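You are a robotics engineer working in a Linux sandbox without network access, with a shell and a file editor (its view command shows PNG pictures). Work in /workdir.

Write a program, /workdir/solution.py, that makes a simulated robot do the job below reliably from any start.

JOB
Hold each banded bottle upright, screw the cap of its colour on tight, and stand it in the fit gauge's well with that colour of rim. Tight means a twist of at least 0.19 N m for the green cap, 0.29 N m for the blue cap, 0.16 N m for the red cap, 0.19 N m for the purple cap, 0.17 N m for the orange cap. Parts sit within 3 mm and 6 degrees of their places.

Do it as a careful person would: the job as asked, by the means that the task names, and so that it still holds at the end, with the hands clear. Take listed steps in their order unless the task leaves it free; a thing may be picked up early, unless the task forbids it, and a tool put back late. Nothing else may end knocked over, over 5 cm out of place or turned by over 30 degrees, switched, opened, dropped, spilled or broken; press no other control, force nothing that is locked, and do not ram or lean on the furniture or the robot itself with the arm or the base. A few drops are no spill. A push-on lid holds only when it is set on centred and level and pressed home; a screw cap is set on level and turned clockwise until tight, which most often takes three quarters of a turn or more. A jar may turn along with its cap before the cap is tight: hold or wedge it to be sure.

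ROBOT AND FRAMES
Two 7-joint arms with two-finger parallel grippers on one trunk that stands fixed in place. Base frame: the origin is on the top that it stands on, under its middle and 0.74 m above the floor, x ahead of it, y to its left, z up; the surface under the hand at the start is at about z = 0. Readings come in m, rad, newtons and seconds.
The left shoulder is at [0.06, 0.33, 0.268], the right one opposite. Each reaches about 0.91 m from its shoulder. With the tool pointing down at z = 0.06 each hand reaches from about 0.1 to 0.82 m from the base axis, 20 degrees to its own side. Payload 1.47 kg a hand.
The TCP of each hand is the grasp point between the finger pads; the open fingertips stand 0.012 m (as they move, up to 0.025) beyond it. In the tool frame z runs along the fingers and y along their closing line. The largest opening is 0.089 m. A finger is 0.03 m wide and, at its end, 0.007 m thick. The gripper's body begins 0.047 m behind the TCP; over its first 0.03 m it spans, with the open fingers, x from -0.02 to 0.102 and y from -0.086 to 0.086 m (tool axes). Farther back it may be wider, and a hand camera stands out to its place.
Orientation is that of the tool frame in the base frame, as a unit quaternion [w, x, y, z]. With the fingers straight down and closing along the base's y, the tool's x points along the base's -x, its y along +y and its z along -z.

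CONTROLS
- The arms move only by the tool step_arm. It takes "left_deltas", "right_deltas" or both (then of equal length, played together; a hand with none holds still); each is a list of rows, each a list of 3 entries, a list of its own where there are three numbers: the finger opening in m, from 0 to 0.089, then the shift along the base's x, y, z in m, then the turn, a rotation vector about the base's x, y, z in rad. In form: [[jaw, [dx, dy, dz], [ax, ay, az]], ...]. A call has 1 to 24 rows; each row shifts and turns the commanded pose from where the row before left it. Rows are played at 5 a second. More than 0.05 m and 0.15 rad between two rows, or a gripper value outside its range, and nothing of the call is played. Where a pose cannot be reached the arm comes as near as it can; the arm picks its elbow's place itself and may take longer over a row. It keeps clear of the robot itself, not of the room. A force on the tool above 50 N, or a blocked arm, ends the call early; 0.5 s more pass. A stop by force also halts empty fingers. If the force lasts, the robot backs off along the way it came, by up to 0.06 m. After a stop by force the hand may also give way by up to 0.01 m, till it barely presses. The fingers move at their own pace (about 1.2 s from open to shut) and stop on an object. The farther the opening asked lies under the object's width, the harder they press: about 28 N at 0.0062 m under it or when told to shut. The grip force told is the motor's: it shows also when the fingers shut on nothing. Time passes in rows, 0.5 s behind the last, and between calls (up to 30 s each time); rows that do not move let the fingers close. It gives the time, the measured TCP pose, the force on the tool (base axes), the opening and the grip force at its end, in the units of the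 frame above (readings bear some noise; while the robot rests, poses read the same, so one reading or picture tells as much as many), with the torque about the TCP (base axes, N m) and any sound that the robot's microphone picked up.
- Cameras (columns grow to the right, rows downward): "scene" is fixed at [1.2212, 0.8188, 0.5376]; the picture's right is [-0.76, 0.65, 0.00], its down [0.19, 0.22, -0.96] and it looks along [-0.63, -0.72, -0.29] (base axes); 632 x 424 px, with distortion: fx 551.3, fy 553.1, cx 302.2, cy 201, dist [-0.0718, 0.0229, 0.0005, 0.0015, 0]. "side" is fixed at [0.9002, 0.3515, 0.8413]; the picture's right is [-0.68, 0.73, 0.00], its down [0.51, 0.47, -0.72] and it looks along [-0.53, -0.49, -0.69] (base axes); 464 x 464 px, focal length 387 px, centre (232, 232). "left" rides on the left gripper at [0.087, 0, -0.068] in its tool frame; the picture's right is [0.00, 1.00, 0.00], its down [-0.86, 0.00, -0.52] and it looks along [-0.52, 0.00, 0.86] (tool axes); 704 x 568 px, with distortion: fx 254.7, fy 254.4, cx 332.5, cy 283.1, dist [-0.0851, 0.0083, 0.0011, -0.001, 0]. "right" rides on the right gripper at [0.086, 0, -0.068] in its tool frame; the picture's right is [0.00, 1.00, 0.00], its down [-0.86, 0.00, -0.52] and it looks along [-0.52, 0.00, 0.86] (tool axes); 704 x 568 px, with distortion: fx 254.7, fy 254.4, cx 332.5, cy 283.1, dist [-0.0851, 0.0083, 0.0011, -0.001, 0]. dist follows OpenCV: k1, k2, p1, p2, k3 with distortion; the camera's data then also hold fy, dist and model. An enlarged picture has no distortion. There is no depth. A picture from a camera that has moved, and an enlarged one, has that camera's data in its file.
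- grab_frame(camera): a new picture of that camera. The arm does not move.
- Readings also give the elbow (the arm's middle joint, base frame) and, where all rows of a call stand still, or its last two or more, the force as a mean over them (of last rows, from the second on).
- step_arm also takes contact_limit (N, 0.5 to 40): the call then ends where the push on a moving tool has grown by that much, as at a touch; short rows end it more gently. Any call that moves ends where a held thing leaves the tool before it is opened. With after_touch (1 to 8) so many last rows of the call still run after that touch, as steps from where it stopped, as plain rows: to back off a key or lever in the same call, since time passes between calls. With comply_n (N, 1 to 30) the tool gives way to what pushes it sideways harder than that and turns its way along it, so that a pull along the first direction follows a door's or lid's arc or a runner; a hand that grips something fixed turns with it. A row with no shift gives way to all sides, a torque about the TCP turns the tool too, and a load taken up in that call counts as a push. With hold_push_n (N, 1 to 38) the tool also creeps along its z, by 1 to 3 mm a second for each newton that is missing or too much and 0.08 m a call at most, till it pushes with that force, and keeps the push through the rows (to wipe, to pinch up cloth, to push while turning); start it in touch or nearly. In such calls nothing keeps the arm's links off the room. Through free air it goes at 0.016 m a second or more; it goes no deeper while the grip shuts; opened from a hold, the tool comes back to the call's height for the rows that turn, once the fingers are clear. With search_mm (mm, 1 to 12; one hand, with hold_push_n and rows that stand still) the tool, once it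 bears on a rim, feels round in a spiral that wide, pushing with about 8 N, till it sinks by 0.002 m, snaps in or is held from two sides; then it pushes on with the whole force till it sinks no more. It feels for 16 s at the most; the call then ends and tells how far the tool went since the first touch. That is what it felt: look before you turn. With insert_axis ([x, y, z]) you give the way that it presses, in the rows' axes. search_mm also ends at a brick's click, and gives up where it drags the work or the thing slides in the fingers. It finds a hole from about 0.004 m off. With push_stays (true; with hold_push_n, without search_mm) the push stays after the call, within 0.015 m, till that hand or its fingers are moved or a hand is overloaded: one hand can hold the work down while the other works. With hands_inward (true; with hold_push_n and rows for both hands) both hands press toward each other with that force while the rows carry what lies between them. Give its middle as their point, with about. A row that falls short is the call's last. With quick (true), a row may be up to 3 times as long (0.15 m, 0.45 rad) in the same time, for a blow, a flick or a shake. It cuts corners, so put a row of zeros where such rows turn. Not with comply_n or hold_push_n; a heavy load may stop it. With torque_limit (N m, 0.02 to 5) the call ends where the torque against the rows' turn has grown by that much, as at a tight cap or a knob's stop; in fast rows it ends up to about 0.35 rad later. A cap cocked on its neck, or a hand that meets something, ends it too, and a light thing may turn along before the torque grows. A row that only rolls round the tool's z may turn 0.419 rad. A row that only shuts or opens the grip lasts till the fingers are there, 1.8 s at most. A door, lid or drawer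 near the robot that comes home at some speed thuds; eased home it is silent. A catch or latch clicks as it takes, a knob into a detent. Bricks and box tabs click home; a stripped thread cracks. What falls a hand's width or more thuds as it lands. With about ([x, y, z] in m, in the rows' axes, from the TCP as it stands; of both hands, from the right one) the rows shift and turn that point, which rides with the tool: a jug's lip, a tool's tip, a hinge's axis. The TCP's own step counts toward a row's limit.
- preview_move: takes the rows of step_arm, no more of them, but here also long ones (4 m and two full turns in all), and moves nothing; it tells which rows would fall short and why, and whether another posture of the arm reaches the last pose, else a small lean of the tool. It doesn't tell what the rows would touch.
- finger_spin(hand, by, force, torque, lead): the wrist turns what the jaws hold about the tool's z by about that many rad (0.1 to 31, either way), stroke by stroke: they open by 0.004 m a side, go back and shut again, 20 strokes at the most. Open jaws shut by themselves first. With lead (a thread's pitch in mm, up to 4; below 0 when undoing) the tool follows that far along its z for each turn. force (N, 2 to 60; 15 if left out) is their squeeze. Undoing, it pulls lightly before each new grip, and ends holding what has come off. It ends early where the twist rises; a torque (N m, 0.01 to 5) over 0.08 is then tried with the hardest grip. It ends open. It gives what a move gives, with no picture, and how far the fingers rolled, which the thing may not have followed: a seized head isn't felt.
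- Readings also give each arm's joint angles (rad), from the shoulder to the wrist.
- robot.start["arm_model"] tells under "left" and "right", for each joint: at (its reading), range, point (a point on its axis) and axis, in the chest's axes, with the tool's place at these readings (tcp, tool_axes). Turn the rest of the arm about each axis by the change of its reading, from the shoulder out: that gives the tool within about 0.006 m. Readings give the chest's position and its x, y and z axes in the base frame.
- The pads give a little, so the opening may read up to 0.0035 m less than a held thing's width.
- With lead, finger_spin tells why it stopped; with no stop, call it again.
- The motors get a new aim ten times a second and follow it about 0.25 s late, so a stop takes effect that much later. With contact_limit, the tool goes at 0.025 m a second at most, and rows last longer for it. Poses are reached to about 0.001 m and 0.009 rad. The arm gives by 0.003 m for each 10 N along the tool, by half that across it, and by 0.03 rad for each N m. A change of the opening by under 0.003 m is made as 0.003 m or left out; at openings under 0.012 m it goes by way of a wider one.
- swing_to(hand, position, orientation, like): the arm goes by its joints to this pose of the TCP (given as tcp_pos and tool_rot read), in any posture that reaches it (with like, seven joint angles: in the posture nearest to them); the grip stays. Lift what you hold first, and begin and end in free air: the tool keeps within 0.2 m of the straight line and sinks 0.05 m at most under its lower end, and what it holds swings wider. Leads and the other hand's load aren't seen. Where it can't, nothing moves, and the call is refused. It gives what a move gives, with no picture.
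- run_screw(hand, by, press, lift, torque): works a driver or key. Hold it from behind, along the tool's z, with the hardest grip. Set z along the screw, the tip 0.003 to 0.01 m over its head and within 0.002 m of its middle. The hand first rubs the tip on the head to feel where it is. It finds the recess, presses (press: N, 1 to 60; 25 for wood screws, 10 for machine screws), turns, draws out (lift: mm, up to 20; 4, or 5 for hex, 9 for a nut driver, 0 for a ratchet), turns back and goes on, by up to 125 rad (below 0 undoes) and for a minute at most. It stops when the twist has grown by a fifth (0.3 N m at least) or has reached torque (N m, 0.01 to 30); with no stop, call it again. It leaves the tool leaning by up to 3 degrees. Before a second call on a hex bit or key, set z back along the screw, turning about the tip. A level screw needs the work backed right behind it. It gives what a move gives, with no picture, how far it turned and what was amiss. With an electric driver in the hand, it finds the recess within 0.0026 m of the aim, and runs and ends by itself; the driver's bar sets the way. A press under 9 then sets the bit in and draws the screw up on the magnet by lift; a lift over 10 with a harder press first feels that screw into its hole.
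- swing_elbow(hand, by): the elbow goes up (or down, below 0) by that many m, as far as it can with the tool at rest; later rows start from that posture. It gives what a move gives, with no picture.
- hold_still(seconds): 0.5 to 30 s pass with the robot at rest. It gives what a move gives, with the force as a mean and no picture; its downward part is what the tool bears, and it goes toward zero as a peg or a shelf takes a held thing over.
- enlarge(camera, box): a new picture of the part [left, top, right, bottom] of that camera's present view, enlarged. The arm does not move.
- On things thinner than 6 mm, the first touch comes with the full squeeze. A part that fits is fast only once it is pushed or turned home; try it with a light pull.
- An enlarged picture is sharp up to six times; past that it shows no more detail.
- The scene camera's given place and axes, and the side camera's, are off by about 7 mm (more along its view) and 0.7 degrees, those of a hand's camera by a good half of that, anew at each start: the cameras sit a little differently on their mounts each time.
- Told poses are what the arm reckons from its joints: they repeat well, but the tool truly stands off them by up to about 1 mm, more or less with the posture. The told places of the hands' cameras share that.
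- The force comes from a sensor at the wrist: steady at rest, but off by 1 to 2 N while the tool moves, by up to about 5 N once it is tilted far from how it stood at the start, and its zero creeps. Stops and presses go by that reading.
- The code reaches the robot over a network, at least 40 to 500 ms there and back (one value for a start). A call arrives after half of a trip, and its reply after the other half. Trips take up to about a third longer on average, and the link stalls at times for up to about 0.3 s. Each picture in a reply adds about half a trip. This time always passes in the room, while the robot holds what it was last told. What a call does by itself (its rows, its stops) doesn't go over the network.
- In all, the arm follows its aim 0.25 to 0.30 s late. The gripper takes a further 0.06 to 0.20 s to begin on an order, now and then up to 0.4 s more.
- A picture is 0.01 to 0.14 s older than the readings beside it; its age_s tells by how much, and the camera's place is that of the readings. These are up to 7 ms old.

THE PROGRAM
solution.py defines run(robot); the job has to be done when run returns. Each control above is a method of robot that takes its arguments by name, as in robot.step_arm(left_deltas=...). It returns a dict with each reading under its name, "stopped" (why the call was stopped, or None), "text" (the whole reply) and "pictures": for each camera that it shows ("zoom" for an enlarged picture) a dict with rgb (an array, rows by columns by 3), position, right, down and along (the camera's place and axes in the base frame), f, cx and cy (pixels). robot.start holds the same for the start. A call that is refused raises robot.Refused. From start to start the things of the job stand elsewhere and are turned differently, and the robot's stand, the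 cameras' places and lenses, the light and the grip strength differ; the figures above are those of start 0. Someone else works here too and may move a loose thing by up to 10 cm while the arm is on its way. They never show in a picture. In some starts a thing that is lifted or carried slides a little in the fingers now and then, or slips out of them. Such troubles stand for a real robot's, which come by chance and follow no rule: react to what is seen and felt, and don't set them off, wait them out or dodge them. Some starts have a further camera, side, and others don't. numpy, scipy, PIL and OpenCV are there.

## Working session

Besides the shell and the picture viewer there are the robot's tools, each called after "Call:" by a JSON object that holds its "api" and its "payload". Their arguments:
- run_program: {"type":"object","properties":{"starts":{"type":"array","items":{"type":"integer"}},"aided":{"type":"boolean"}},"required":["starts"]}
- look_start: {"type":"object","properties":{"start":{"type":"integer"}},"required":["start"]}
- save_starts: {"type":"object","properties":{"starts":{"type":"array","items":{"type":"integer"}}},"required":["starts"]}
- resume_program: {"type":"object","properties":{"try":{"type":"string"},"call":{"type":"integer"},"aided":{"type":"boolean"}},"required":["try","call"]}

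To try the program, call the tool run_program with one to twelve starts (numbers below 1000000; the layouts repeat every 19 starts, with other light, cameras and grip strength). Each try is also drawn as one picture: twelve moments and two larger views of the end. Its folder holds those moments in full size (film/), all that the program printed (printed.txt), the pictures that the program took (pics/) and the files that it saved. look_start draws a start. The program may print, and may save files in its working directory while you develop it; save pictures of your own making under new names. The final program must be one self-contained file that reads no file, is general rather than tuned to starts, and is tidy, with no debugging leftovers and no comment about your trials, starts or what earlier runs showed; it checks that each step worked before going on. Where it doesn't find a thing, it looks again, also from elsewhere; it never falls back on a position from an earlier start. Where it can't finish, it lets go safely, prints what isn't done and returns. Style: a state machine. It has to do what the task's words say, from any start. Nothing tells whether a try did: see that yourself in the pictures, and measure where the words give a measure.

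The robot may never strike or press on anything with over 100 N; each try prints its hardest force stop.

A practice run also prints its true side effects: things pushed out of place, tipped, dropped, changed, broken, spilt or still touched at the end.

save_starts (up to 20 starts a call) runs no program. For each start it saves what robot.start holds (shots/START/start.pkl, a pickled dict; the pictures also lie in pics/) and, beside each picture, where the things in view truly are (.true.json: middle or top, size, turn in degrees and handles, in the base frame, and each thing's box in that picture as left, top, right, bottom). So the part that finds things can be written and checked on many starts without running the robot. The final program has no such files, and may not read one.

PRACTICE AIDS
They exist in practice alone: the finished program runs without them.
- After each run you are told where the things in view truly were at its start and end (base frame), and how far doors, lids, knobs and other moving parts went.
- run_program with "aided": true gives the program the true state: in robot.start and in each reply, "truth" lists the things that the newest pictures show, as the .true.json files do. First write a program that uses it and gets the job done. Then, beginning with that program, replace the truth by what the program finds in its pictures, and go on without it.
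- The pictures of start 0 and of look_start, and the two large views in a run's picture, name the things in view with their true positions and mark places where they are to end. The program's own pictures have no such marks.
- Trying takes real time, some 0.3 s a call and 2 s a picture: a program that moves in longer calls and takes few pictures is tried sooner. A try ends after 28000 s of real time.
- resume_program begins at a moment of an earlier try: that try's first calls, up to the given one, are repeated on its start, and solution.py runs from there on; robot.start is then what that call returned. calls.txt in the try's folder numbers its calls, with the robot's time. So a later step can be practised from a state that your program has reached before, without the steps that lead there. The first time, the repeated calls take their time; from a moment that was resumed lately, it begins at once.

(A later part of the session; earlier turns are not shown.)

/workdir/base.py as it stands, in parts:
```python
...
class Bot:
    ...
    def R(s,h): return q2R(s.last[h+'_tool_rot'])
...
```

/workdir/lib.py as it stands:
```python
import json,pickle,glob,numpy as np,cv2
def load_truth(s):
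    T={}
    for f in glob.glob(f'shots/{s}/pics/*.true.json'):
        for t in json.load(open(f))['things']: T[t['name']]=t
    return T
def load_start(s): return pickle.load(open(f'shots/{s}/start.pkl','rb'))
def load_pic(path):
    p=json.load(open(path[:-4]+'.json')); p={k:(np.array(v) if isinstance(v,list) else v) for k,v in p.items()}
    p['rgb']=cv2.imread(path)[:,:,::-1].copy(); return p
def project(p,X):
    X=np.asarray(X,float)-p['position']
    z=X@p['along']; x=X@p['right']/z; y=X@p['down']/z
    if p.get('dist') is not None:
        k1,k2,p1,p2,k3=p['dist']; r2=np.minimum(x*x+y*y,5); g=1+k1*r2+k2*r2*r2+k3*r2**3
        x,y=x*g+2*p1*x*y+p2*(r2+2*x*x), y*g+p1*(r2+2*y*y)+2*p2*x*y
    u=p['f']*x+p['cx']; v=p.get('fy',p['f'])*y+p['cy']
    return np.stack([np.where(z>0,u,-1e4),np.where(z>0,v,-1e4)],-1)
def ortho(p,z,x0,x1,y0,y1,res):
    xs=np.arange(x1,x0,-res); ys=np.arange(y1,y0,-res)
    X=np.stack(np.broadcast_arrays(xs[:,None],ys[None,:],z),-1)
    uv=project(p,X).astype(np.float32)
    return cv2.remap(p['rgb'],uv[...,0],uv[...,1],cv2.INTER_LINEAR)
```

View /workdir/v/a.png

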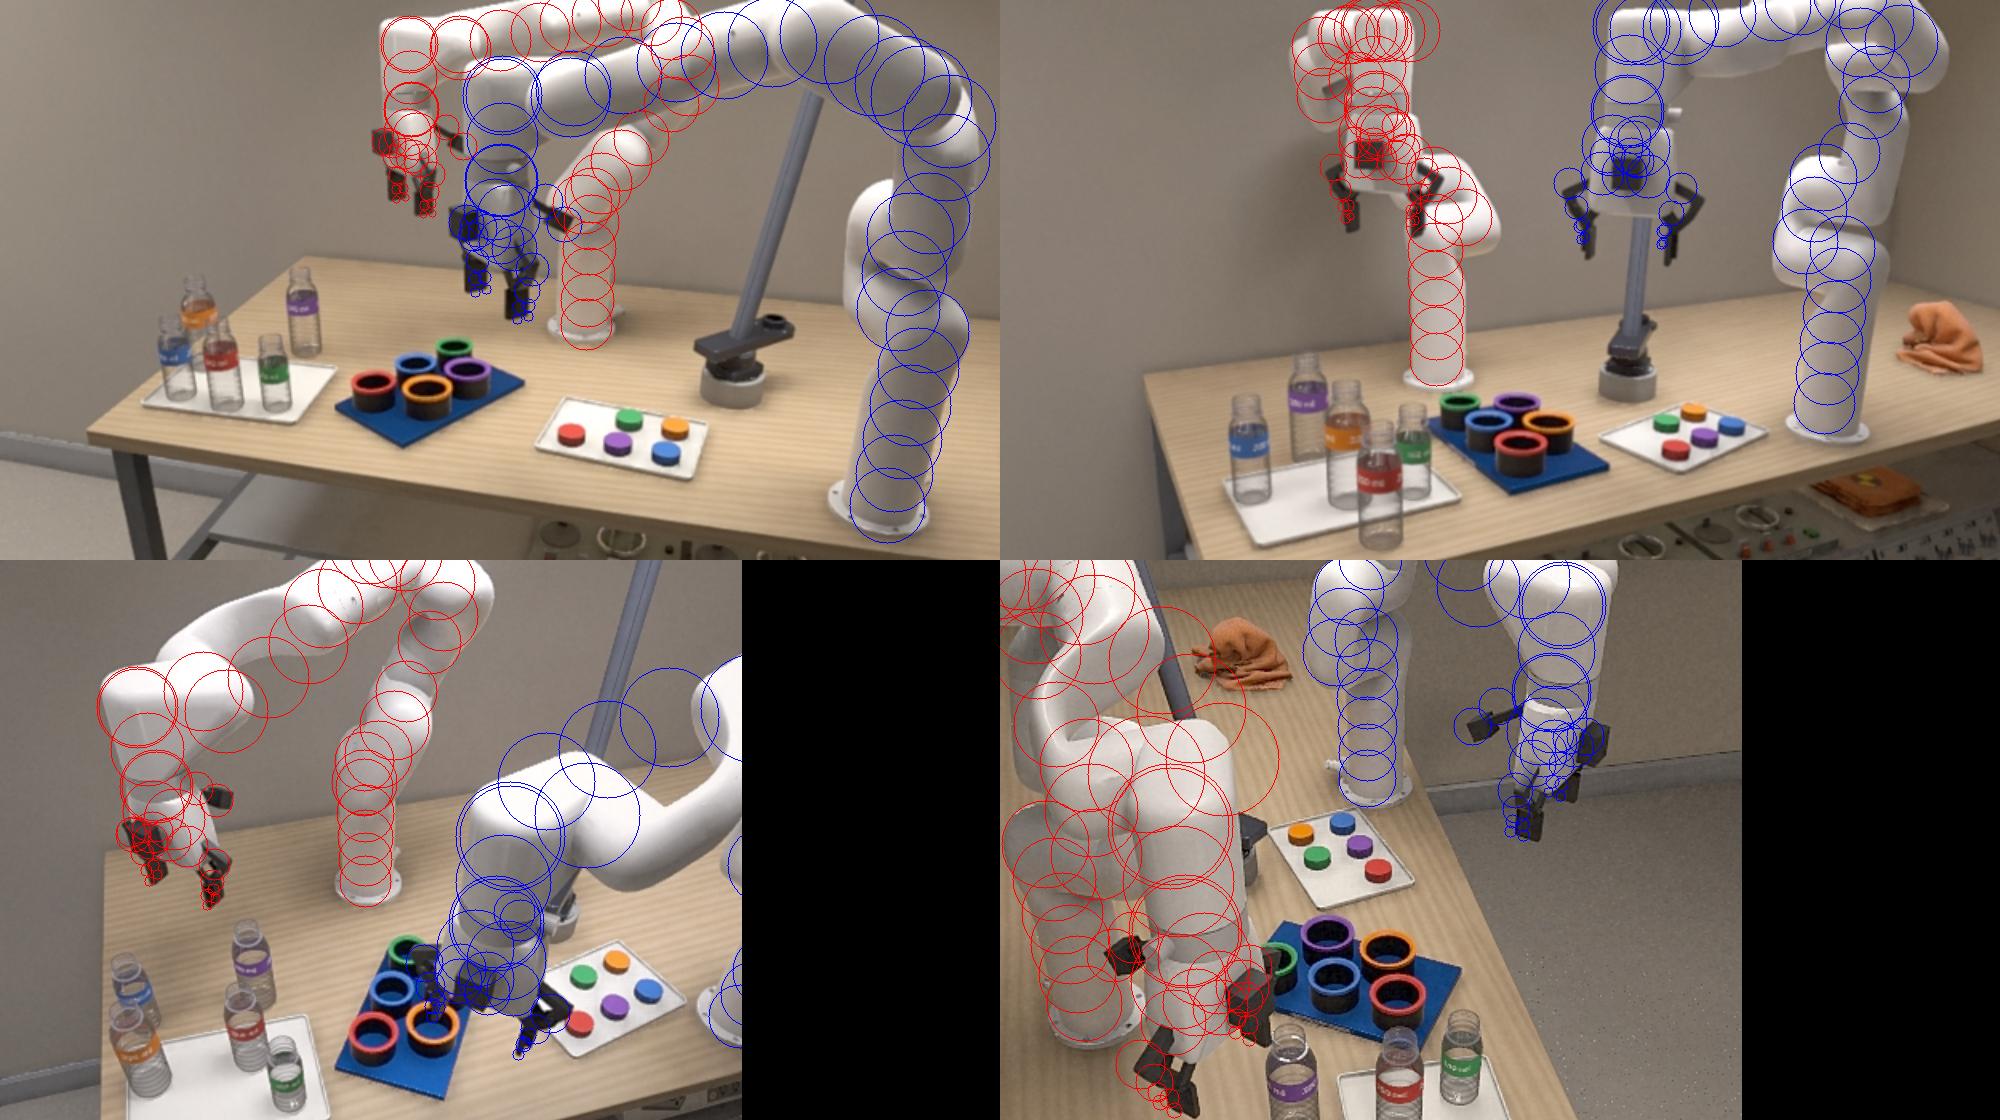

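```bash
mkdir -p /workdir/src && cd /workdir && cat > src/p1_geom.py <<'E'
"""Caps five banded bottles and stands each in its well of the fit gauge.

The right hand looks, carries and screws; the left hand is the vise. Job is the state machine.
All places come from the pictures of this run; the constants are sizes of the parts and the robot.
"""
from dataclasses import dataclass

import cv2
import numpy as np
from scipy.optimize import least_squares
from scipy.spatial.transform import Rotation


@dataclass(frozen=True)
class Kind:
    hue: float      # degrees
    radius: float   # of the bottle's body
    height: float   # of the bottle without its cap
    tight: float    # twist asked for, N m
    well: tuple     # middle of its well in the gauge's own axes


KINDS = {
    "green": Kind(128, 0.0235, 0.122, 0.19, (-0.086, -0.037)),
    "blue": Kind(220, 0.0250, 0.138, 0.29, (0.0, -0.037)),
    "red": Kind(2, 0.0265, 0.150, 0.16, (0.086, -0.037)),
    "purple": Kind(275, 0.0280, 0.158, 0.19, (-0.043, 0.037)),
    "orange": Kind(26, 0.0290, 0.162, 0.17, (0.043, 0.037)),
}
CAP_RADIUS, CAP_HEIGHT = 0.021, 0.018
NECK_RADIUS, SHOULDER_DEPTH = 0.017, 0.036
BAND_DEPTHS = (0.072, 0.044)            # the band's edges, under the bottle's mouth
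TRAY_FLOOR = 0.004
GAUGE_HALF, PLATE_TOP, RIM_TOP, RIM_WIDTH = (0.135, 0.082), 0.012, 0.054, 0.0085

UP = np.array([0.0, 0.0, 1.0])
BACKWARD, BACK_LIMIT = np.array([-1.0, -1.0, 0.0]) / np.sqrt(2), 0.44   # room behind the robot
MAST = np.array([(0, 0, 0.02, 0.055), (0.03, 0, 0.09, 0.04), (-0.03, 0, 0.09, 0.04), (-0.08, 0, 0.09, 0.04)]
                + [(0.03 - 0.22 * z, 0, z, 0.028) for z in np.arange(0.14, 0.8, 0.04)])


class Trouble(Exception):
    """A step did not go as it should."""


def norm(v):
    return float(np.linalg.norm(v))


def wrap(angle):
    return (angle + np.pi) % (2 * np.pi) - np.pi


def rotation(vector):
    return cv2.Rodrigues(np.asarray(vector, float))[0]


def rotation_vector(matrix):
    return Rotation.from_matrix(matrix).as_rotvec()


def heading_vector(heading):
    return np.array([np.cos(heading), np.sin(heading), 0.0])


def heading_of(vector):
    return float(np.arctan2(vector[1], vector[0]))


def at_height(point, z):
    return np.array([point[0], point[1], z], float)


def tool_axes(heading, tilt=0.0):
    """Fingers down, then tilted towards `heading`; the camera is on that side and the jaws close across it."""
    return rotation(UP * heading) @ rotation([0, -tilt, 0]) @ np.diag([1.0, -1.0, -1.0])


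def fingertip(opening):
    """How far the fingertips stand beyond the TCP."""
    return float(np.interp(opening, [0, 0.04, 0.05, 0.089], [0.025, 0.023, 0.022, 0.012]))


def hand_balls(opening):
    """The gripper as balls (x, y, z, radius) in tool axes."""
    tip, half = fingertip(opening), opening / 2
    balls = [(0, 0, -0.075, 0.028), (0, 0, -0.15, 0.044), (0.092, 0, -0.081, 0.021), (0.062, 0, -0.115, 0.022)]
    for side in (-1, 1):
        for x in (-0.008, 0.008):
            balls += [(x, side * (half + 0.005), tip - 0.006, 0.007), (x, side * (half + 0.007), tip - 0.022, 0.008)]
        balls += [(0, side * (half + 0.014), tip - 0.044, 0.016), (0, side * (0.036 + 0.72 * half), tip - 0.074, 0.02),
                  (0, side * 0.028, -0.075, 0.027), (0, side * 0.016, -0.11, 0.038), (-0.036, side * 0.014, -0.102, 0.022)]
    return np.array(balls)


def placed(balls, position, axes):
    return np.column_stack([balls[:, :3] @ axes.T + position, balls[:, 3]])


def gap_between(balls, others):
    spans = np.linalg.norm(balls[:, None, :3] - others[None, :, :3], axis=2)
    return float((spans - balls[:, None, 3] - others[None, :, 3]).min())


def gap_to_posts(balls, posts):
    """Least gap between balls and upright cylinders (x, y, radius, top)."""
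    if not len(posts):
        return 1.0
    out = np.linalg.norm(balls[:, None, :2] - posts[None, :, :2], axis=2) - posts[None, :, 2]
    over = balls[:, None, 2] - posts[None, :, 3]
    spans = np.hypot(np.maximum(out, 0), np.maximum(over, 0)) + np.minimum(np.maximum(out, over), 0)
    return float((spans - balls[:, None, 3]).min())


class Chain:
    """Kinematics and bulk of one arm."""

    def __init__(self, start, name):
        model, chest = start["arm_model"][name], np.array(start["chest axes"]).T
        origin = np.array(start["chest position"])
        self.zero, self.limits = np.array(model["at"]), np.array(model["range"])
        self.points = np.array(model["point"]) @ chest.T + origin
        self.axes = np.array(model["axis"]) @ chest.T
        self.axes /= np.linalg.norm(self.axes, axis=1)[:, None]
        self.tcp, self.tool = chest @ model["tcp"] + origin, chest @ np.array(model["tool_axes"]).T
        self.mirror = 1 if name == "right" else -1
        self.shoulder = self.points[1]

    def forward(self, joints):
        """TCP, tool axes, and each joint's point and axis."""
        turn, shift, points, axes = np.eye(3), np.zeros(3), [], []
        for point, axis, angle in zip(self.points, self.axes, joints - self.zero):
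            points.append(turn @ point + shift)
            axes.append(turn @ axis)
            step = rotation(axes[-1] * angle)
            turn, shift = step @ turn, step @ (shift - points[-1]) + points[-1]
        return turn @ self.tcp + shift, turn @ self.tool, np.array(points), np.array(axes)

    def inverse(self, position, axes, seed, pinned=None):
        """Joints near `seed` that reach the pose, with one of them left as it is; None if there are none."""
        joints, free = np.array(seed, float), [i for i in range(7) if i != pinned]
        for _ in range(50):
            tcp, tool, points, turn_axes = self.forward(joints)
            error = np.r_[position - tcp, 0.3 * rotation_vector(axes @ tool.T)]
            if norm(error) < 2e-4:
                return joints
            jacobian = np.vstack([np.cross(turn_axes, tcp - points).T, 0.3 * turn_axes.T])[:, free]
            step = jacobian.T @ np.linalg.solve(jacobian @ jacobian.T + 1e-4 * np.eye(6), error)
            joints[free] += step * min(1.0, 0.4 / np.abs(step).max())
            joints = np.clip(joints, self.limits[:, 0] + 0.08, self.limits[:, 1] - 0.08)
        return None

    def links(self, joints):
        """The arm without its gripper as balls, from the base outwards."""
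        _, tool, points, axes = self.forward(joints)
        shoulder, elbow, wrist, flange = points[[1, 3, 5, 6]]
        _, side, upper, hinge, fore, cross, _ = axes * self.mirror
        balls = []
        for first, last, radius, count in (
                (shoulder - 0.25 * UP, shoulder, 0.05, 6),
                (shoulder + 0.065 * side, shoulder + 0.055 * side + 0.1 * upper, 0.052, 3),
                (shoulder + 0.14 * upper + 0.02 * side, shoulder + 0.25 * upper, 0.048, 3),
                (elbow, elbow - 0.065 * hinge, 0.05, 2),
                (wrist - 0.29 * fore - 0.045 * hinge, wrist - 0.21 * fore, 0.047, 3),
                (wrist - 0.16 * fore - 0.03 * cross, wrist - 0.11 * fore - 0.055 * cross, 0.042, 2),
                (wrist - 0.06 * fore - 0.02 * cross, wrist, 0.047, 2),
                (flange - 0.097 * tool[:, 2], flange, 0.044, 3)):
            balls += [(*(first + (last - first) * t), radius) for t in np.linspace(0, 1, count)]
        return np.array(balls)

    def hand(self, joints, opening):
        return placed(hand_balls(opening), *self.forward(joints)[:2])

    def bulk(self, joints, opening):
        return np.vstack([self.links(joints), self.hand(joints, opening)])
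E
cat > o1.py <<'E'
exec(open('src/p1_geom.py').read())
from lib import *
import time
np.set_printoptions(precision=3,suppress=True,linewidth=200)
st=load_start(0); L=Chain(st,'left'); R=Chain(st,'right')
def rectd(P,t):
    y=np.radians(t['yaw']); d=P-np.array(t['centre'][:2]); a=np.abs(d@[np.cos(y),np.sin(y)])-t['size'][0]/2; b=np.abs(d@[-np.sin(y),np.cos(y)])-t['size'][1]/2
    return np.hypot(np.maximum(a,0),np.maximum(b,0))
def world(s):
    T=load_truth(s); g=T['fit gauge']; y=np.radians(g['yaw']); Rz=rotation(UP*y)[:2,:2]
    W={c:g['centre'][:2]+Rz@k.well for c,k in KINDS.items()}
    C={c:np.array(T[c+' cap']['centre'][:2]) for c in KINDS}
    B={c:np.array([*T[c+' banded bottle']['centre'][:2],T[c+' banded bottle']['foot_top_z'][0]]) for c in KINDS}
    if 'cap tray' not in T:
        T0=load_truth(0); d=C['red']-C['blue']; d0=np.array(T0['red cap']['centre'][:2])-T0['blue cap']['centre'][:2]; a=heading_of(d)-heading_of(d0)
        T['cap tray']=dict(T0['cap tray']); T['cap tray']['centre']=list(C['red']+rotation(UP*a)[:2,:2]@(np.array(T0['cap tray']['centre'][:2])-T0['red cap']['centre'][:2])); T['cap tray']['yaw']+=np.degrees(a)
    return T,W,C,B
def bestP(T,W,C):
    G=np.stack(np.meshgrid(np.arange(.1,.7,.005),np.arange(-.3,.3,.005)),-1).reshape(-1,2); w=G.sum(1)/2**.5
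    dw=np.min([np.linalg.norm(G-p,axis=1) for p in W.values()],0); dc=np.min([np.linalg.norm(G-p,axis=1) for p in C.values()],0)
    db=np.minimum(rectd(G,T['fit gauge']),rectd(G,T['cap tray'])); de=.355-w; r=np.linalg.norm(G-[.06,-.33],axis=1)
    sc=np.minimum.reduce([db-.029,de-.029,dw-.095,dc-.085,.63-r,w-.23]); i=sc.argmax()
    return G[i],sc[i],db[i],de[i],dw[i],dc[i],r[i]
if __name__=='__main__':
  for s in range(19):
    T,W,C,B=world(s); print(s,*[np.round(x,3) for x in bestP(T,W,C)])
E
python3 o1.py
```

```text
0 [ 0.635 -0.24 ] 0.047 0.112 0.076 0.183 0.461 0.582
1 [ 0.635 -0.24 ] 0.047 0.152 0.076 0.211 0.498 0.582
2 [ 0.635 -0.24 ] 0.047 0.119 0.076 0.172 0.481 0.582
3 [ 0.635 -0.24 ] 0.047 0.196 0.076 0.243 0.506 0.582
4 [0.175 0.22 ] 0.047 0.084 0.076 0.476 0.135 0.562
5 [0.185 0.21 ] 0.047 0.08 0.076 0.444 0.14 0.554
6 [ 0.635 -0.24 ] 0.047 0.19 0.076 0.238 0.47 0.582
7 [ 0.635 -0.24 ] 0.047 0.201 0.076 0.267 0.563 0.582
8 [ 0.635 -0.24 ] 0.047 0.169 0.076 0.215 0.428 0.582
9 [ 0.635 -0.24 ] 0.047 0.288 0.076 0.333 0.551 0.582
10 [0.24  0.155] 0.047 0.08 0.076 0.508 0.142 0.517
11 [ 0.635 -0.24 ] 0.047 0.079 0.076 0.163 0.36 0.582
12 [ 0.635 -0.24 ] 0.047 0.088 0.076 0.146 0.305 0.582
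13 [0.25  0.145] 0.047 0.08 0.076 0.488 0.139 0.512
14 [ 0.635 -0.24 ] 0.047 0.252 0.076 0.301 0.528 0.582
15 [ 0.635 -0.24 ] 0.047 0.177 0.076 0.24 0.475 0.582
16 [ 0.635 -0.24 ] 0.047 0.126 0.076 0.18 0.472 0.582
17 [ 0.635 -0.24 ] 0.047 0.18 0.076 0.239 0.503 0.582
18 [ 0.635 -0.24 ] 0.047 0.24 0.076 0.288 0.533 0.582
```

```bash
cd /workdir && python3 - <<'E'
s=open('o1.py').read()
s=s.replace(".63-r,w-.23])",".63-r,w-.23,(G@[1,-1]-np.mean(list(C.values()),0)@[1,-1]),np.mean(list(W.values()),0)@[1,-1]-G@[1,-1]+.05])")
open('o1.py','w').write(s)
E
python3 o1.py
```

```text
0 [0.365 0.075] 0.011 0.041 0.044 0.142 0.096 0.507
1 [ 0.475 -0.075] 0.043 0.089 0.072 0.14 0.27 0.487
2 [0.38 0.03] 0.034 0.071 0.065 0.13 0.119 0.482
3 [0.34 0.08] 0.029 0.058 0.058 0.128 0.115 0.496
4 [ 0.445 -0.05 ] 0.046 0.078 0.076 0.141 0.14 0.476
5 [ 0.455 -0.025] 0.022 0.054 0.051 0.117 0.112 0.499
6 [0.37  0.065] 0.016 0.045 0.047 0.115 0.104 0.502
7 [0.325 0.075] 0.043 0.083 0.072 0.14 0.131 0.484
8 [0.415 0.01 ] 0.023 0.052 0.054 0.122 0.116 0.492
9 [0.33 0.08] 0.035 0.064 0.065 0.149 0.122 0.491
10 [ 0.505 -0.11 ] 0.043 0.078 0.076 0.14 0.128 0.496
11 [ 0.47 -0.07] 0.04 0.076 0.072 0.135 0.126 0.485
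12 [ 0.615 -0.22 ] 0.047 0.099 0.076 0.147 0.279 0.566
13 [ 0.515 -0.11 ] 0.036 0.065 0.069 0.132 0.126 0.505
14 [0.375 0.055] 0.022 0.051 0.051 0.136 0.144 0.497
15 [0.38 0.04] 0.027 0.056 0.058 0.149 0.116 0.489
16 [0.38  0.025] 0.033 0.062 0.069 0.129 0.125 0.478
17 [ 0.47  -0.075] 0.047 0.121 0.076 0.171 0.272 0.483
18 [0.33  0.095] 0.025 0.056 0.054 0.16 0.12 0.504
```

```bash
cd /workdir && cat > o2.py <<'E'
exec(open('o1.py').read().split("if __name__")[0])
def rpost(pos,ax,pin=0):
    az=heading_of(pos-R.shoulder); hd=heading_of(ax[:,0]+ax[:,2])
    return R.inverse(pos,ax,[az-pin,-.1,pin,1.5,0,1.2,np.clip(wrap(az-hd),-2.9,2.9)],2)
for s in range(19):
    T,W,C,B=world(s); P=bestP(T,W,C)[0]
    posts=np.array([(*W[c],k.radius+.01,.054) for c,k in KINDS.items()]+[(*W[c],k.radius,k.height+.016) for c,k in KINDS.items()]+[(*C[c],.021,.022) for c in C])
    picks={}
    for c in C:
        picks[c]=[]
        for hd in np.radians(np.arange(-180,180,30)):
            qs=[rpost(at_height(C[c],z),tool_axes(hd)) for z in(.03,.12,.2)]
            if all(q is not None for q in qs):
                b=np.vstack([R.bulk(q,.055)[6:] for q in qs]); picks[c].append((b,min(gap_between(b,MAST),gap_to_posts(b,np.vstack([posts[:10],[*P,.029,.162]]))+.0),hd))
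    qP=rpost(at_height(P,.135),tool_axes(0.8)); RP=R.links(qP)
    res=[]
    for hd in range(-165,-85,15):
        ax=tool_axes(np.radians(hd),np.radians(87)); pos=at_height(P,.066)-ax[:,2]*.008
        for flip in (0,1):
          for j1 in (0,-.4,-.8,-1.2):
            seed=[j1,.6,-1.2*j1+.3,2.2,1,1.8,-2.6]
            if flip: seed[0]=min(j1+np.pi,2.95); seed[1]*=-1; seed[2]-=np.pi
            q=L.inverse(pos,ax,seed,0)
            if q is None: continue
            q2=L.inverse(pos-ax[:,2]*.09,ax,q,0)
            if q2 is None: continue
            b=L.bulk(q,.08)
            g1=gap_to_posts(b[6:],posts); g2=min(max(min(g,gap_between(pb,b)) for pb,g,_ in picks[c]) for c in C); g3=gap_between(RP,b)
            res.append((round(min(g1,g2,g3),3),flip,hd,j1,round(g1,3),round(g2,3),round(g3,3),q.round(1),q2.round(1)))
    res.sort(key=lambda r:-r[0])
    print(s,P,len(res))
    for f in(0,1): print('    ',*[r for r in res if r[1]==f][0])
E
time python3 o2.py
```

```text
0 [0.365 0.075] 27
     0.018 0 -165 0 0.041 0.018 0.083 [ 0.   1.1  0.4  1.4  0.4  2.  -2.5] [ 0.   1.5  0.6  0.6  0.3  2.3 -2.3]
     0.018 1 -150 0 0.053 0.018 0.083 [ 3.  -1.  -2.7  1.7  0.5  1.7 -2.5] [ 3.  -1.2 -2.7  1.3  0.5  2.  -2.5]
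1 [ 0.475 -0.075] 16
     0.024 0 -90 -0.8 0.054 0.024 0.083 [-0.8  1.8  1.3  2.2  0.3  0.2 -2.2] [-0.8  1.1  1.   2.2  1.1  0.7 -2.7]
     0.036 1 -135 0 0.079 0.036 0.083 [ 3.  -1.5 -2.2  1.2  0.4  1.5 -2.1] [ 3.  -1.7 -1.9  0.8  0.   1.7 -1.9]
2 [0.38 0.03] 25
     0.031 0 -135 -0.8 0.062 0.031 0.083 [-0.8  1.6  1.2  1.9 -0.1  1.3 -1.9] [-0.8  1.6  1.2  1.6 -0.1  1.5 -1.9]
     0.031 1 -150 0 0.066 0.031 0.083 [ 3.  -1.1 -2.5  1.6  0.5  1.7 -2.4] [ 3.  -1.3 -2.5  1.1  0.4  1.9 -2.3]
3 [0.34 0.08] 27
     0.026 0 -120 -1.2 0.048 0.026 0.083 [-1.2  1.5  1.1  2.3 -0.1  1.  -2. ] [-1.2  1.4  1.1  2.1  0.1  1.2 -2.1]
     0.032 1 -150 0 0.032 0.032 0.083 [ 3.  -1.  -2.7  1.8  0.5  1.7 -2.6] [ 3.  -1.1 -2.7  1.4  0.5  1.9 -2.5]
4 [ 0.445 -0.05 ] 20
     0.055 0 -135 0 0.064 0.055 0.083 [ 0.   1.1  0.5  1.4  0.8  1.6 -2.4] [ 0.   1.3  0.3  1.1  0.8  1.8 -2.3]
     0.055 1 -135 0 0.064 0.055 0.083 [ 3.  -1.3 -2.4  1.4  0.6  1.5 -2.3] [ 3.  -1.4 -2.5  1.1  0.5  1.7 -2.2]
5 [ 0.455 -0.025] 22
     0.025 0 -135 0 0.051 0.025 0.083 [ 0.   1.1  0.4  1.4  0.9  1.7 -2.4] [ 0.   1.3  0.2  1.   0.9  1.9 -2.4]
     0.025 1 -135 0 0.051 0.025 0.083 [ 3.  -1.2 -2.5  1.4  0.6  1.5 -2.3] [ 3.  -1.4 -2.5  1.1  0.6  1.8 -2.2]
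6 [0.37  0.065] 26
     0.019 0 -150 -0.4 0.031 0.019 0.083 [-0.4  1.2  0.8  1.7  0.3  1.6 -2.3] [-0.4  1.4  0.8  1.2  0.2  1.9 -2.2]
     0.019 1 -150 0 0.031 0.019 0.083 [ 3.  -1.  -2.6  1.6  0.5  1.7 -2.5] [ 3.  -1.2 -2.7  1.2  0.5  2.  -2.4]
7 [0.325 0.075] 29
     0.015 0 -120 -1.2 0.068 0.015 0.083 [-1.2  1.5  1.1  2.3 -0.1  0.9 -2. ] [-1.2  1.3  1.1  2.2  0.1  1.2 -2.2]
     0.022 1 -165 0 0.05 0.022 0.083 [ 3.  -1.1 -2.5  1.6  0.3  1.8 -2.5] [ 3.  -1.4 -2.4  1.1  0.2  2.1 -2.3]
8 [0.415 0.01 ] 21
     0.029 0 -150 0 0.036 0.029 0.083 [ 0.   1.2  0.4  1.3  0.6  1.8 -2.4] [ 0.   1.5  0.5  0.7  0.5  2.1 -2.2]
     0.029 1 -150 0 0.036 0.029 0.083 [ 3.  -1.3 -2.4  1.3  0.4  1.7 -2.3] [ 3.  -1.7 -1.9  0.7 -0.1  2.1 -2. ]
9 [0.33 0.08] 28
     -0.0 0 -120 -1.2 0.061 -0.0 0.083 [-1.2  1.5  1.1  2.3 -0.1  1.  -2. ] [-1.2  1.3  1.1  2.1  0.1  1.2 -2.2]
     0.026 1 -165 0 0.059 0.026 0.083 [ 3.  -1.1 -2.5  1.6  0.3  1.8 -2.5] [ 3.  -1.4 -2.4  1.1  0.2  2.1 -2.3]
10 [ 0.505 -0.11 ] 12
     0.039 0 -120 0 0.06 0.039 0.083 [ 0.   1.2  0.6  1.4  1.   1.3 -2.4] [ 0.   1.2  0.3  1.2  1.   1.6 -2.3]
     0.039 1 -120 0 0.06 0.039 0.083 [ 3.  -1.3 -2.3  1.4  0.7  1.2 -2.2] [ 3.  -1.3 -2.5  1.2  0.7  1.4 -2.2]
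11 [ 0.47 -0.07] 18
     0.04 0 -135 0 0.065 0.04 0.084 [ 0.   1.3  0.5  1.2  0.8  1.6 -2.3] [ 0.   1.4  0.5  0.8  0.7  1.8 -2.2]
     0.04 1 -135 0 0.065 0.04 0.083 [ 3.  -1.4 -2.2  1.3  0.4  1.5 -2.1] [ 3.  -1.6 -2.1  0.9  0.2  1.7 -2. ]
12 [ 0.615 -0.22 ] 1
     0.081 0 -90 0 0.081 0.106 0.083 [ 0.   1.5  1.1  1.2  0.9  0.6 -2.3] [ 0.   1.2  0.6  1.4  1.4  1.  -2.5]Traceback (most recent call last):
  File "/workdir/o2.py", line 32, in <module>
    for f in(0,1): print('    ',*[r for r in res if r[1]==f][0])
                                 ~~~~~~~~~~~~~~~~~~~~~~~~~~~^^^
IndexError: list index out of range

real	0m30.866s
user	0m29.877s
sys	0m0.121s
```

```bash
cd /workdir && sed -i 's/.63-r,w-.23,/.63-r,w-.23,.66-np.linalg.norm(G-[.06,.33],axis=1),/' o1.py && cat > o3.py <<'E'
exec(open('o1.py').read().split("if __name__")[0])
def rpost(pos,ax,pin=0):
    az=heading_of(pos-R.shoulder); hd=heading_of(ax[:,0]+ax[:,2])
    return R.inverse(pos,ax,[az-pin,-.1,pin,1.5,0,1.2,np.clip(wrap(az-hd),-2.9,2.9)],2)
def gp(m,hd,t): return m+UP*(.023*np.cos(t)+.015*np.sin(t)-.017)-heading_vector(hd)*.01*np.sin(t), tool_axes(hd,t)
def bposts(B,cap=0): return [p for c,b in B.items() for p in((b[0],b[1],KINDS[c].radius,b[2]+KINDS[c].height-.03),(b[0],b[1],.021,b[2]+KINDS[c].height+cap))]
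for s in range(19):
    T,W,C,B=world(s); P=bestP(T,W,C)[0]; done={}; out=[]
    while B:
        c=min(B,key=lambda c:norm(B[c][:2]-R.shoulder[:2])); b=B.pop(c); m=b+UP*KINDS[c].height; az=heading_of(b-R.shoulder)
        posts=np.array(bposts(B)+bposts(done,.004)+[(*W[k],.04,.054) for k in W]); best=None
        for t in np.radians([0,15,30,40,50,58]):
            for dh in ([0,.8,-.8,1.57,-1.57] if t==0 else [0,.3,-.3]):
                p,ax=gp(m,az+dh,t); q=rpost(p,ax); q2=rpost(at_height(p,KINDS[c].height+.2)+heading_vector(az)*.015,ax)
                if q is None or q2 is None: continue
                g=gap_to_posts(R.bulk(q,.055),posts); sc=min(g,.02)-.01*t-.001*abs(dh)
                if best is None or sc>best[0]: best=(sc,g,t,dh)
        if best is None: out.append(c+' NONE'); continue
        t=best[2]; az=heading_of(at_height(P,0)-R.shoulder); gs=[]
        for dh in (0,-.4,.4,-.8,.8):
            p,ax=gp(at_height(P,KINDS[c].height),az+dh,t); q=rpost(p,ax)
            gs.append(-1 if q is None else gap_to_posts(R.bulk(q,.055),posts))
        out.append(f'{c[0]} r{norm(b[:2]-R.shoulder[:2]):.2f} t{np.degrees(t):.0f} g{best[1]*1000:.0f} P{gs[0]*1000:.0f}/{max(gs)*1000:.0f} |')
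        done[c]=np.array([*W[c],.012])
    print(s,P,*out)
E
time python3 o3.py
```

```text
0 [0.365 0.075] p r0.48 t0 g57 P112/126 | r r0.50 t0 g28 P68/96 | g r0.53 t0 g34 P61/78 | b r0.60 t0 g109 P64/88 | o r0.65 t15 g251 P63/81 |
1 [ 0.475 -0.075] p r0.48 t0 g60 P121/121 | g r0.53 t0 g41 P97/97 | o r0.60 t0 g54 P124/124 | r r0.61 t0 g73 P115/115 | b r0.65 t15 g189 P67/69 |
2 [0.38 0.03] p r0.40 t0 g58 P115/120 | b r0.50 t0 g54 P100/105 | g r0.53 t0 g95 P89/95 | o r0.59 t0 g37 P108/120 | r r0.65 t15 g214 P92/104 |
3 [0.34 0.08] b r0.42 t0 g36 P86/98 | p r0.43 t0 g37 P103/113 | g r0.49 t0 g55 P74/87 | o r0.50 t0 g36 P106/116 | r r0.52 t0 g197 P92/100 |
4 [ 0.445 -0.05 ] p r0.51 t0 g82 P111/123 | g r0.59 t0 g27 P84/100 | r r0.66 t15 g37 P99/99 | o r0.69 t15 g50 P107/107 | b r0.73 t30 g180 P38/65 |
5 [ 0.455 -0.025] p r0.49 t0 g83 P99/111 | o r0.61 t0 g24 P103/114 | g r0.61 t0 g21 P69/85 | r r0.67 t15 g41 P58/81 | b r0.74 t30 g185 P46/59 |
6 [0.37  0.065] o r0.43 t0 g50 P104/114 | p r0.52 t0 g71 P53/74 | g r0.53 t0 g57 P46/56 | b r0.63 t15 g33 P34/44 | r r0.67 t15 g211 P40/55 |
7 [0.325 0.075] p r0.33 t0 g68 P115/125 | r r0.43 t0 g36 P108/116 | b r0.48 t0 g39 P100/108 | g r0.48 t0 g74 P89/102 | o r0.54 t0 g145 P118/125 |
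8 [0.415 0.01 ] r r0.45 t0 g40 P93/104 | o r0.51 t0 g39 P55/78 | g r0.53 t0 g23 P37/68 | p r0.55 t0 g153 P53/77 | b r0.59 t0 g202 P44/75 |
9 [0.33 0.08] b r0.32 t0 g41 P105/114 | p r0.38 t0 g40 P120/127 | g r0.45 t0 g61 P95/105 | o r0.52 t0 g72 P123/130 | r r0.57 t0 g139 P106/106 |
10 [ 0.505 -0.1  ] p r0.64 t15 g74 P116/121 | g r0.67 t15 g24 P90/97 | o r0.71 t30 g42 P106/128 | b r0.78 t40 g81 P57/83 | r r0.85 t50 g107 P61/84 |
11 [ 0.47 -0.07] p r0.55 t0 g60 P107/119 | g r0.57 t0 g92 P80/95 | o r0.63 t15 g41 P77/96 | b r0.69 t15 g32 P64/88 | r r0.74 t30 g176 P65/75 |
12 [ 0.495 -0.1  ] o r0.65 t15 g31 P168/186 | p r0.66 t15 g47 P148/163 | g r0.67 t15 g44 P118/118 | r r0.76 t30 g53 P112/126 | b r0.79 t40 g109 P102/126 |
13 [ 0.515 -0.1  ] o r0.62 t15 g47 P115/122 | p r0.67 t15 g45 P111/119 | g r0.67 t15 g95 P85/94 | b r0.70 t15 g152 P67/83 | r r0.84 t50 g122 P66/84 |
14 [0.375 0.055] p r0.37 t0 g85 P112/119 | g r0.45 t0 g30 P85/94 | o r0.48 t0 g53 P115/122 | b r0.51 t0 g116 P88/88 | r r0.56 t0 g149 P96/96 |
15 [0.38 0.04] p r0.46 t0 g48 P124/133 | o r0.51 t0 g105 P127/136 | g r0.53 t0 g37 P81/84 | r r0.59 t0 g66 P94/100 | b r0.63 t15 g144 P66/66 |
16 [0.38  0.025] p r0.48 t0 g56 P103/112 | g r0.53 t0 g30 P74/85 | r r0.54 t0 g45 P65/83 | b r0.62 t0 g57 P60/82 | o r0.71 t30 g202 P68/81 |
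17 [ 0.47  -0.075] p r0.52 t0 g41 P145/145 | r r0.52 t0 g105 P140/140 | g r0.53 t0 g31 P107/108 | o r0.60 t0 g91 P127/130 | b r0.72 t30 g153 P60/75 |
18 [0.33  0.095] b r0.39 t0 g34 P117/127 | p r0.42 t0 g64 P130/140 | g r0.47 t0 g76 P108/119 | o r0.52 t0 g49 P133/142 | r r0.57 t0 g199 P102/107 |
real	0m25.721s
user	0m24.358s
sys	0m0.195s
```

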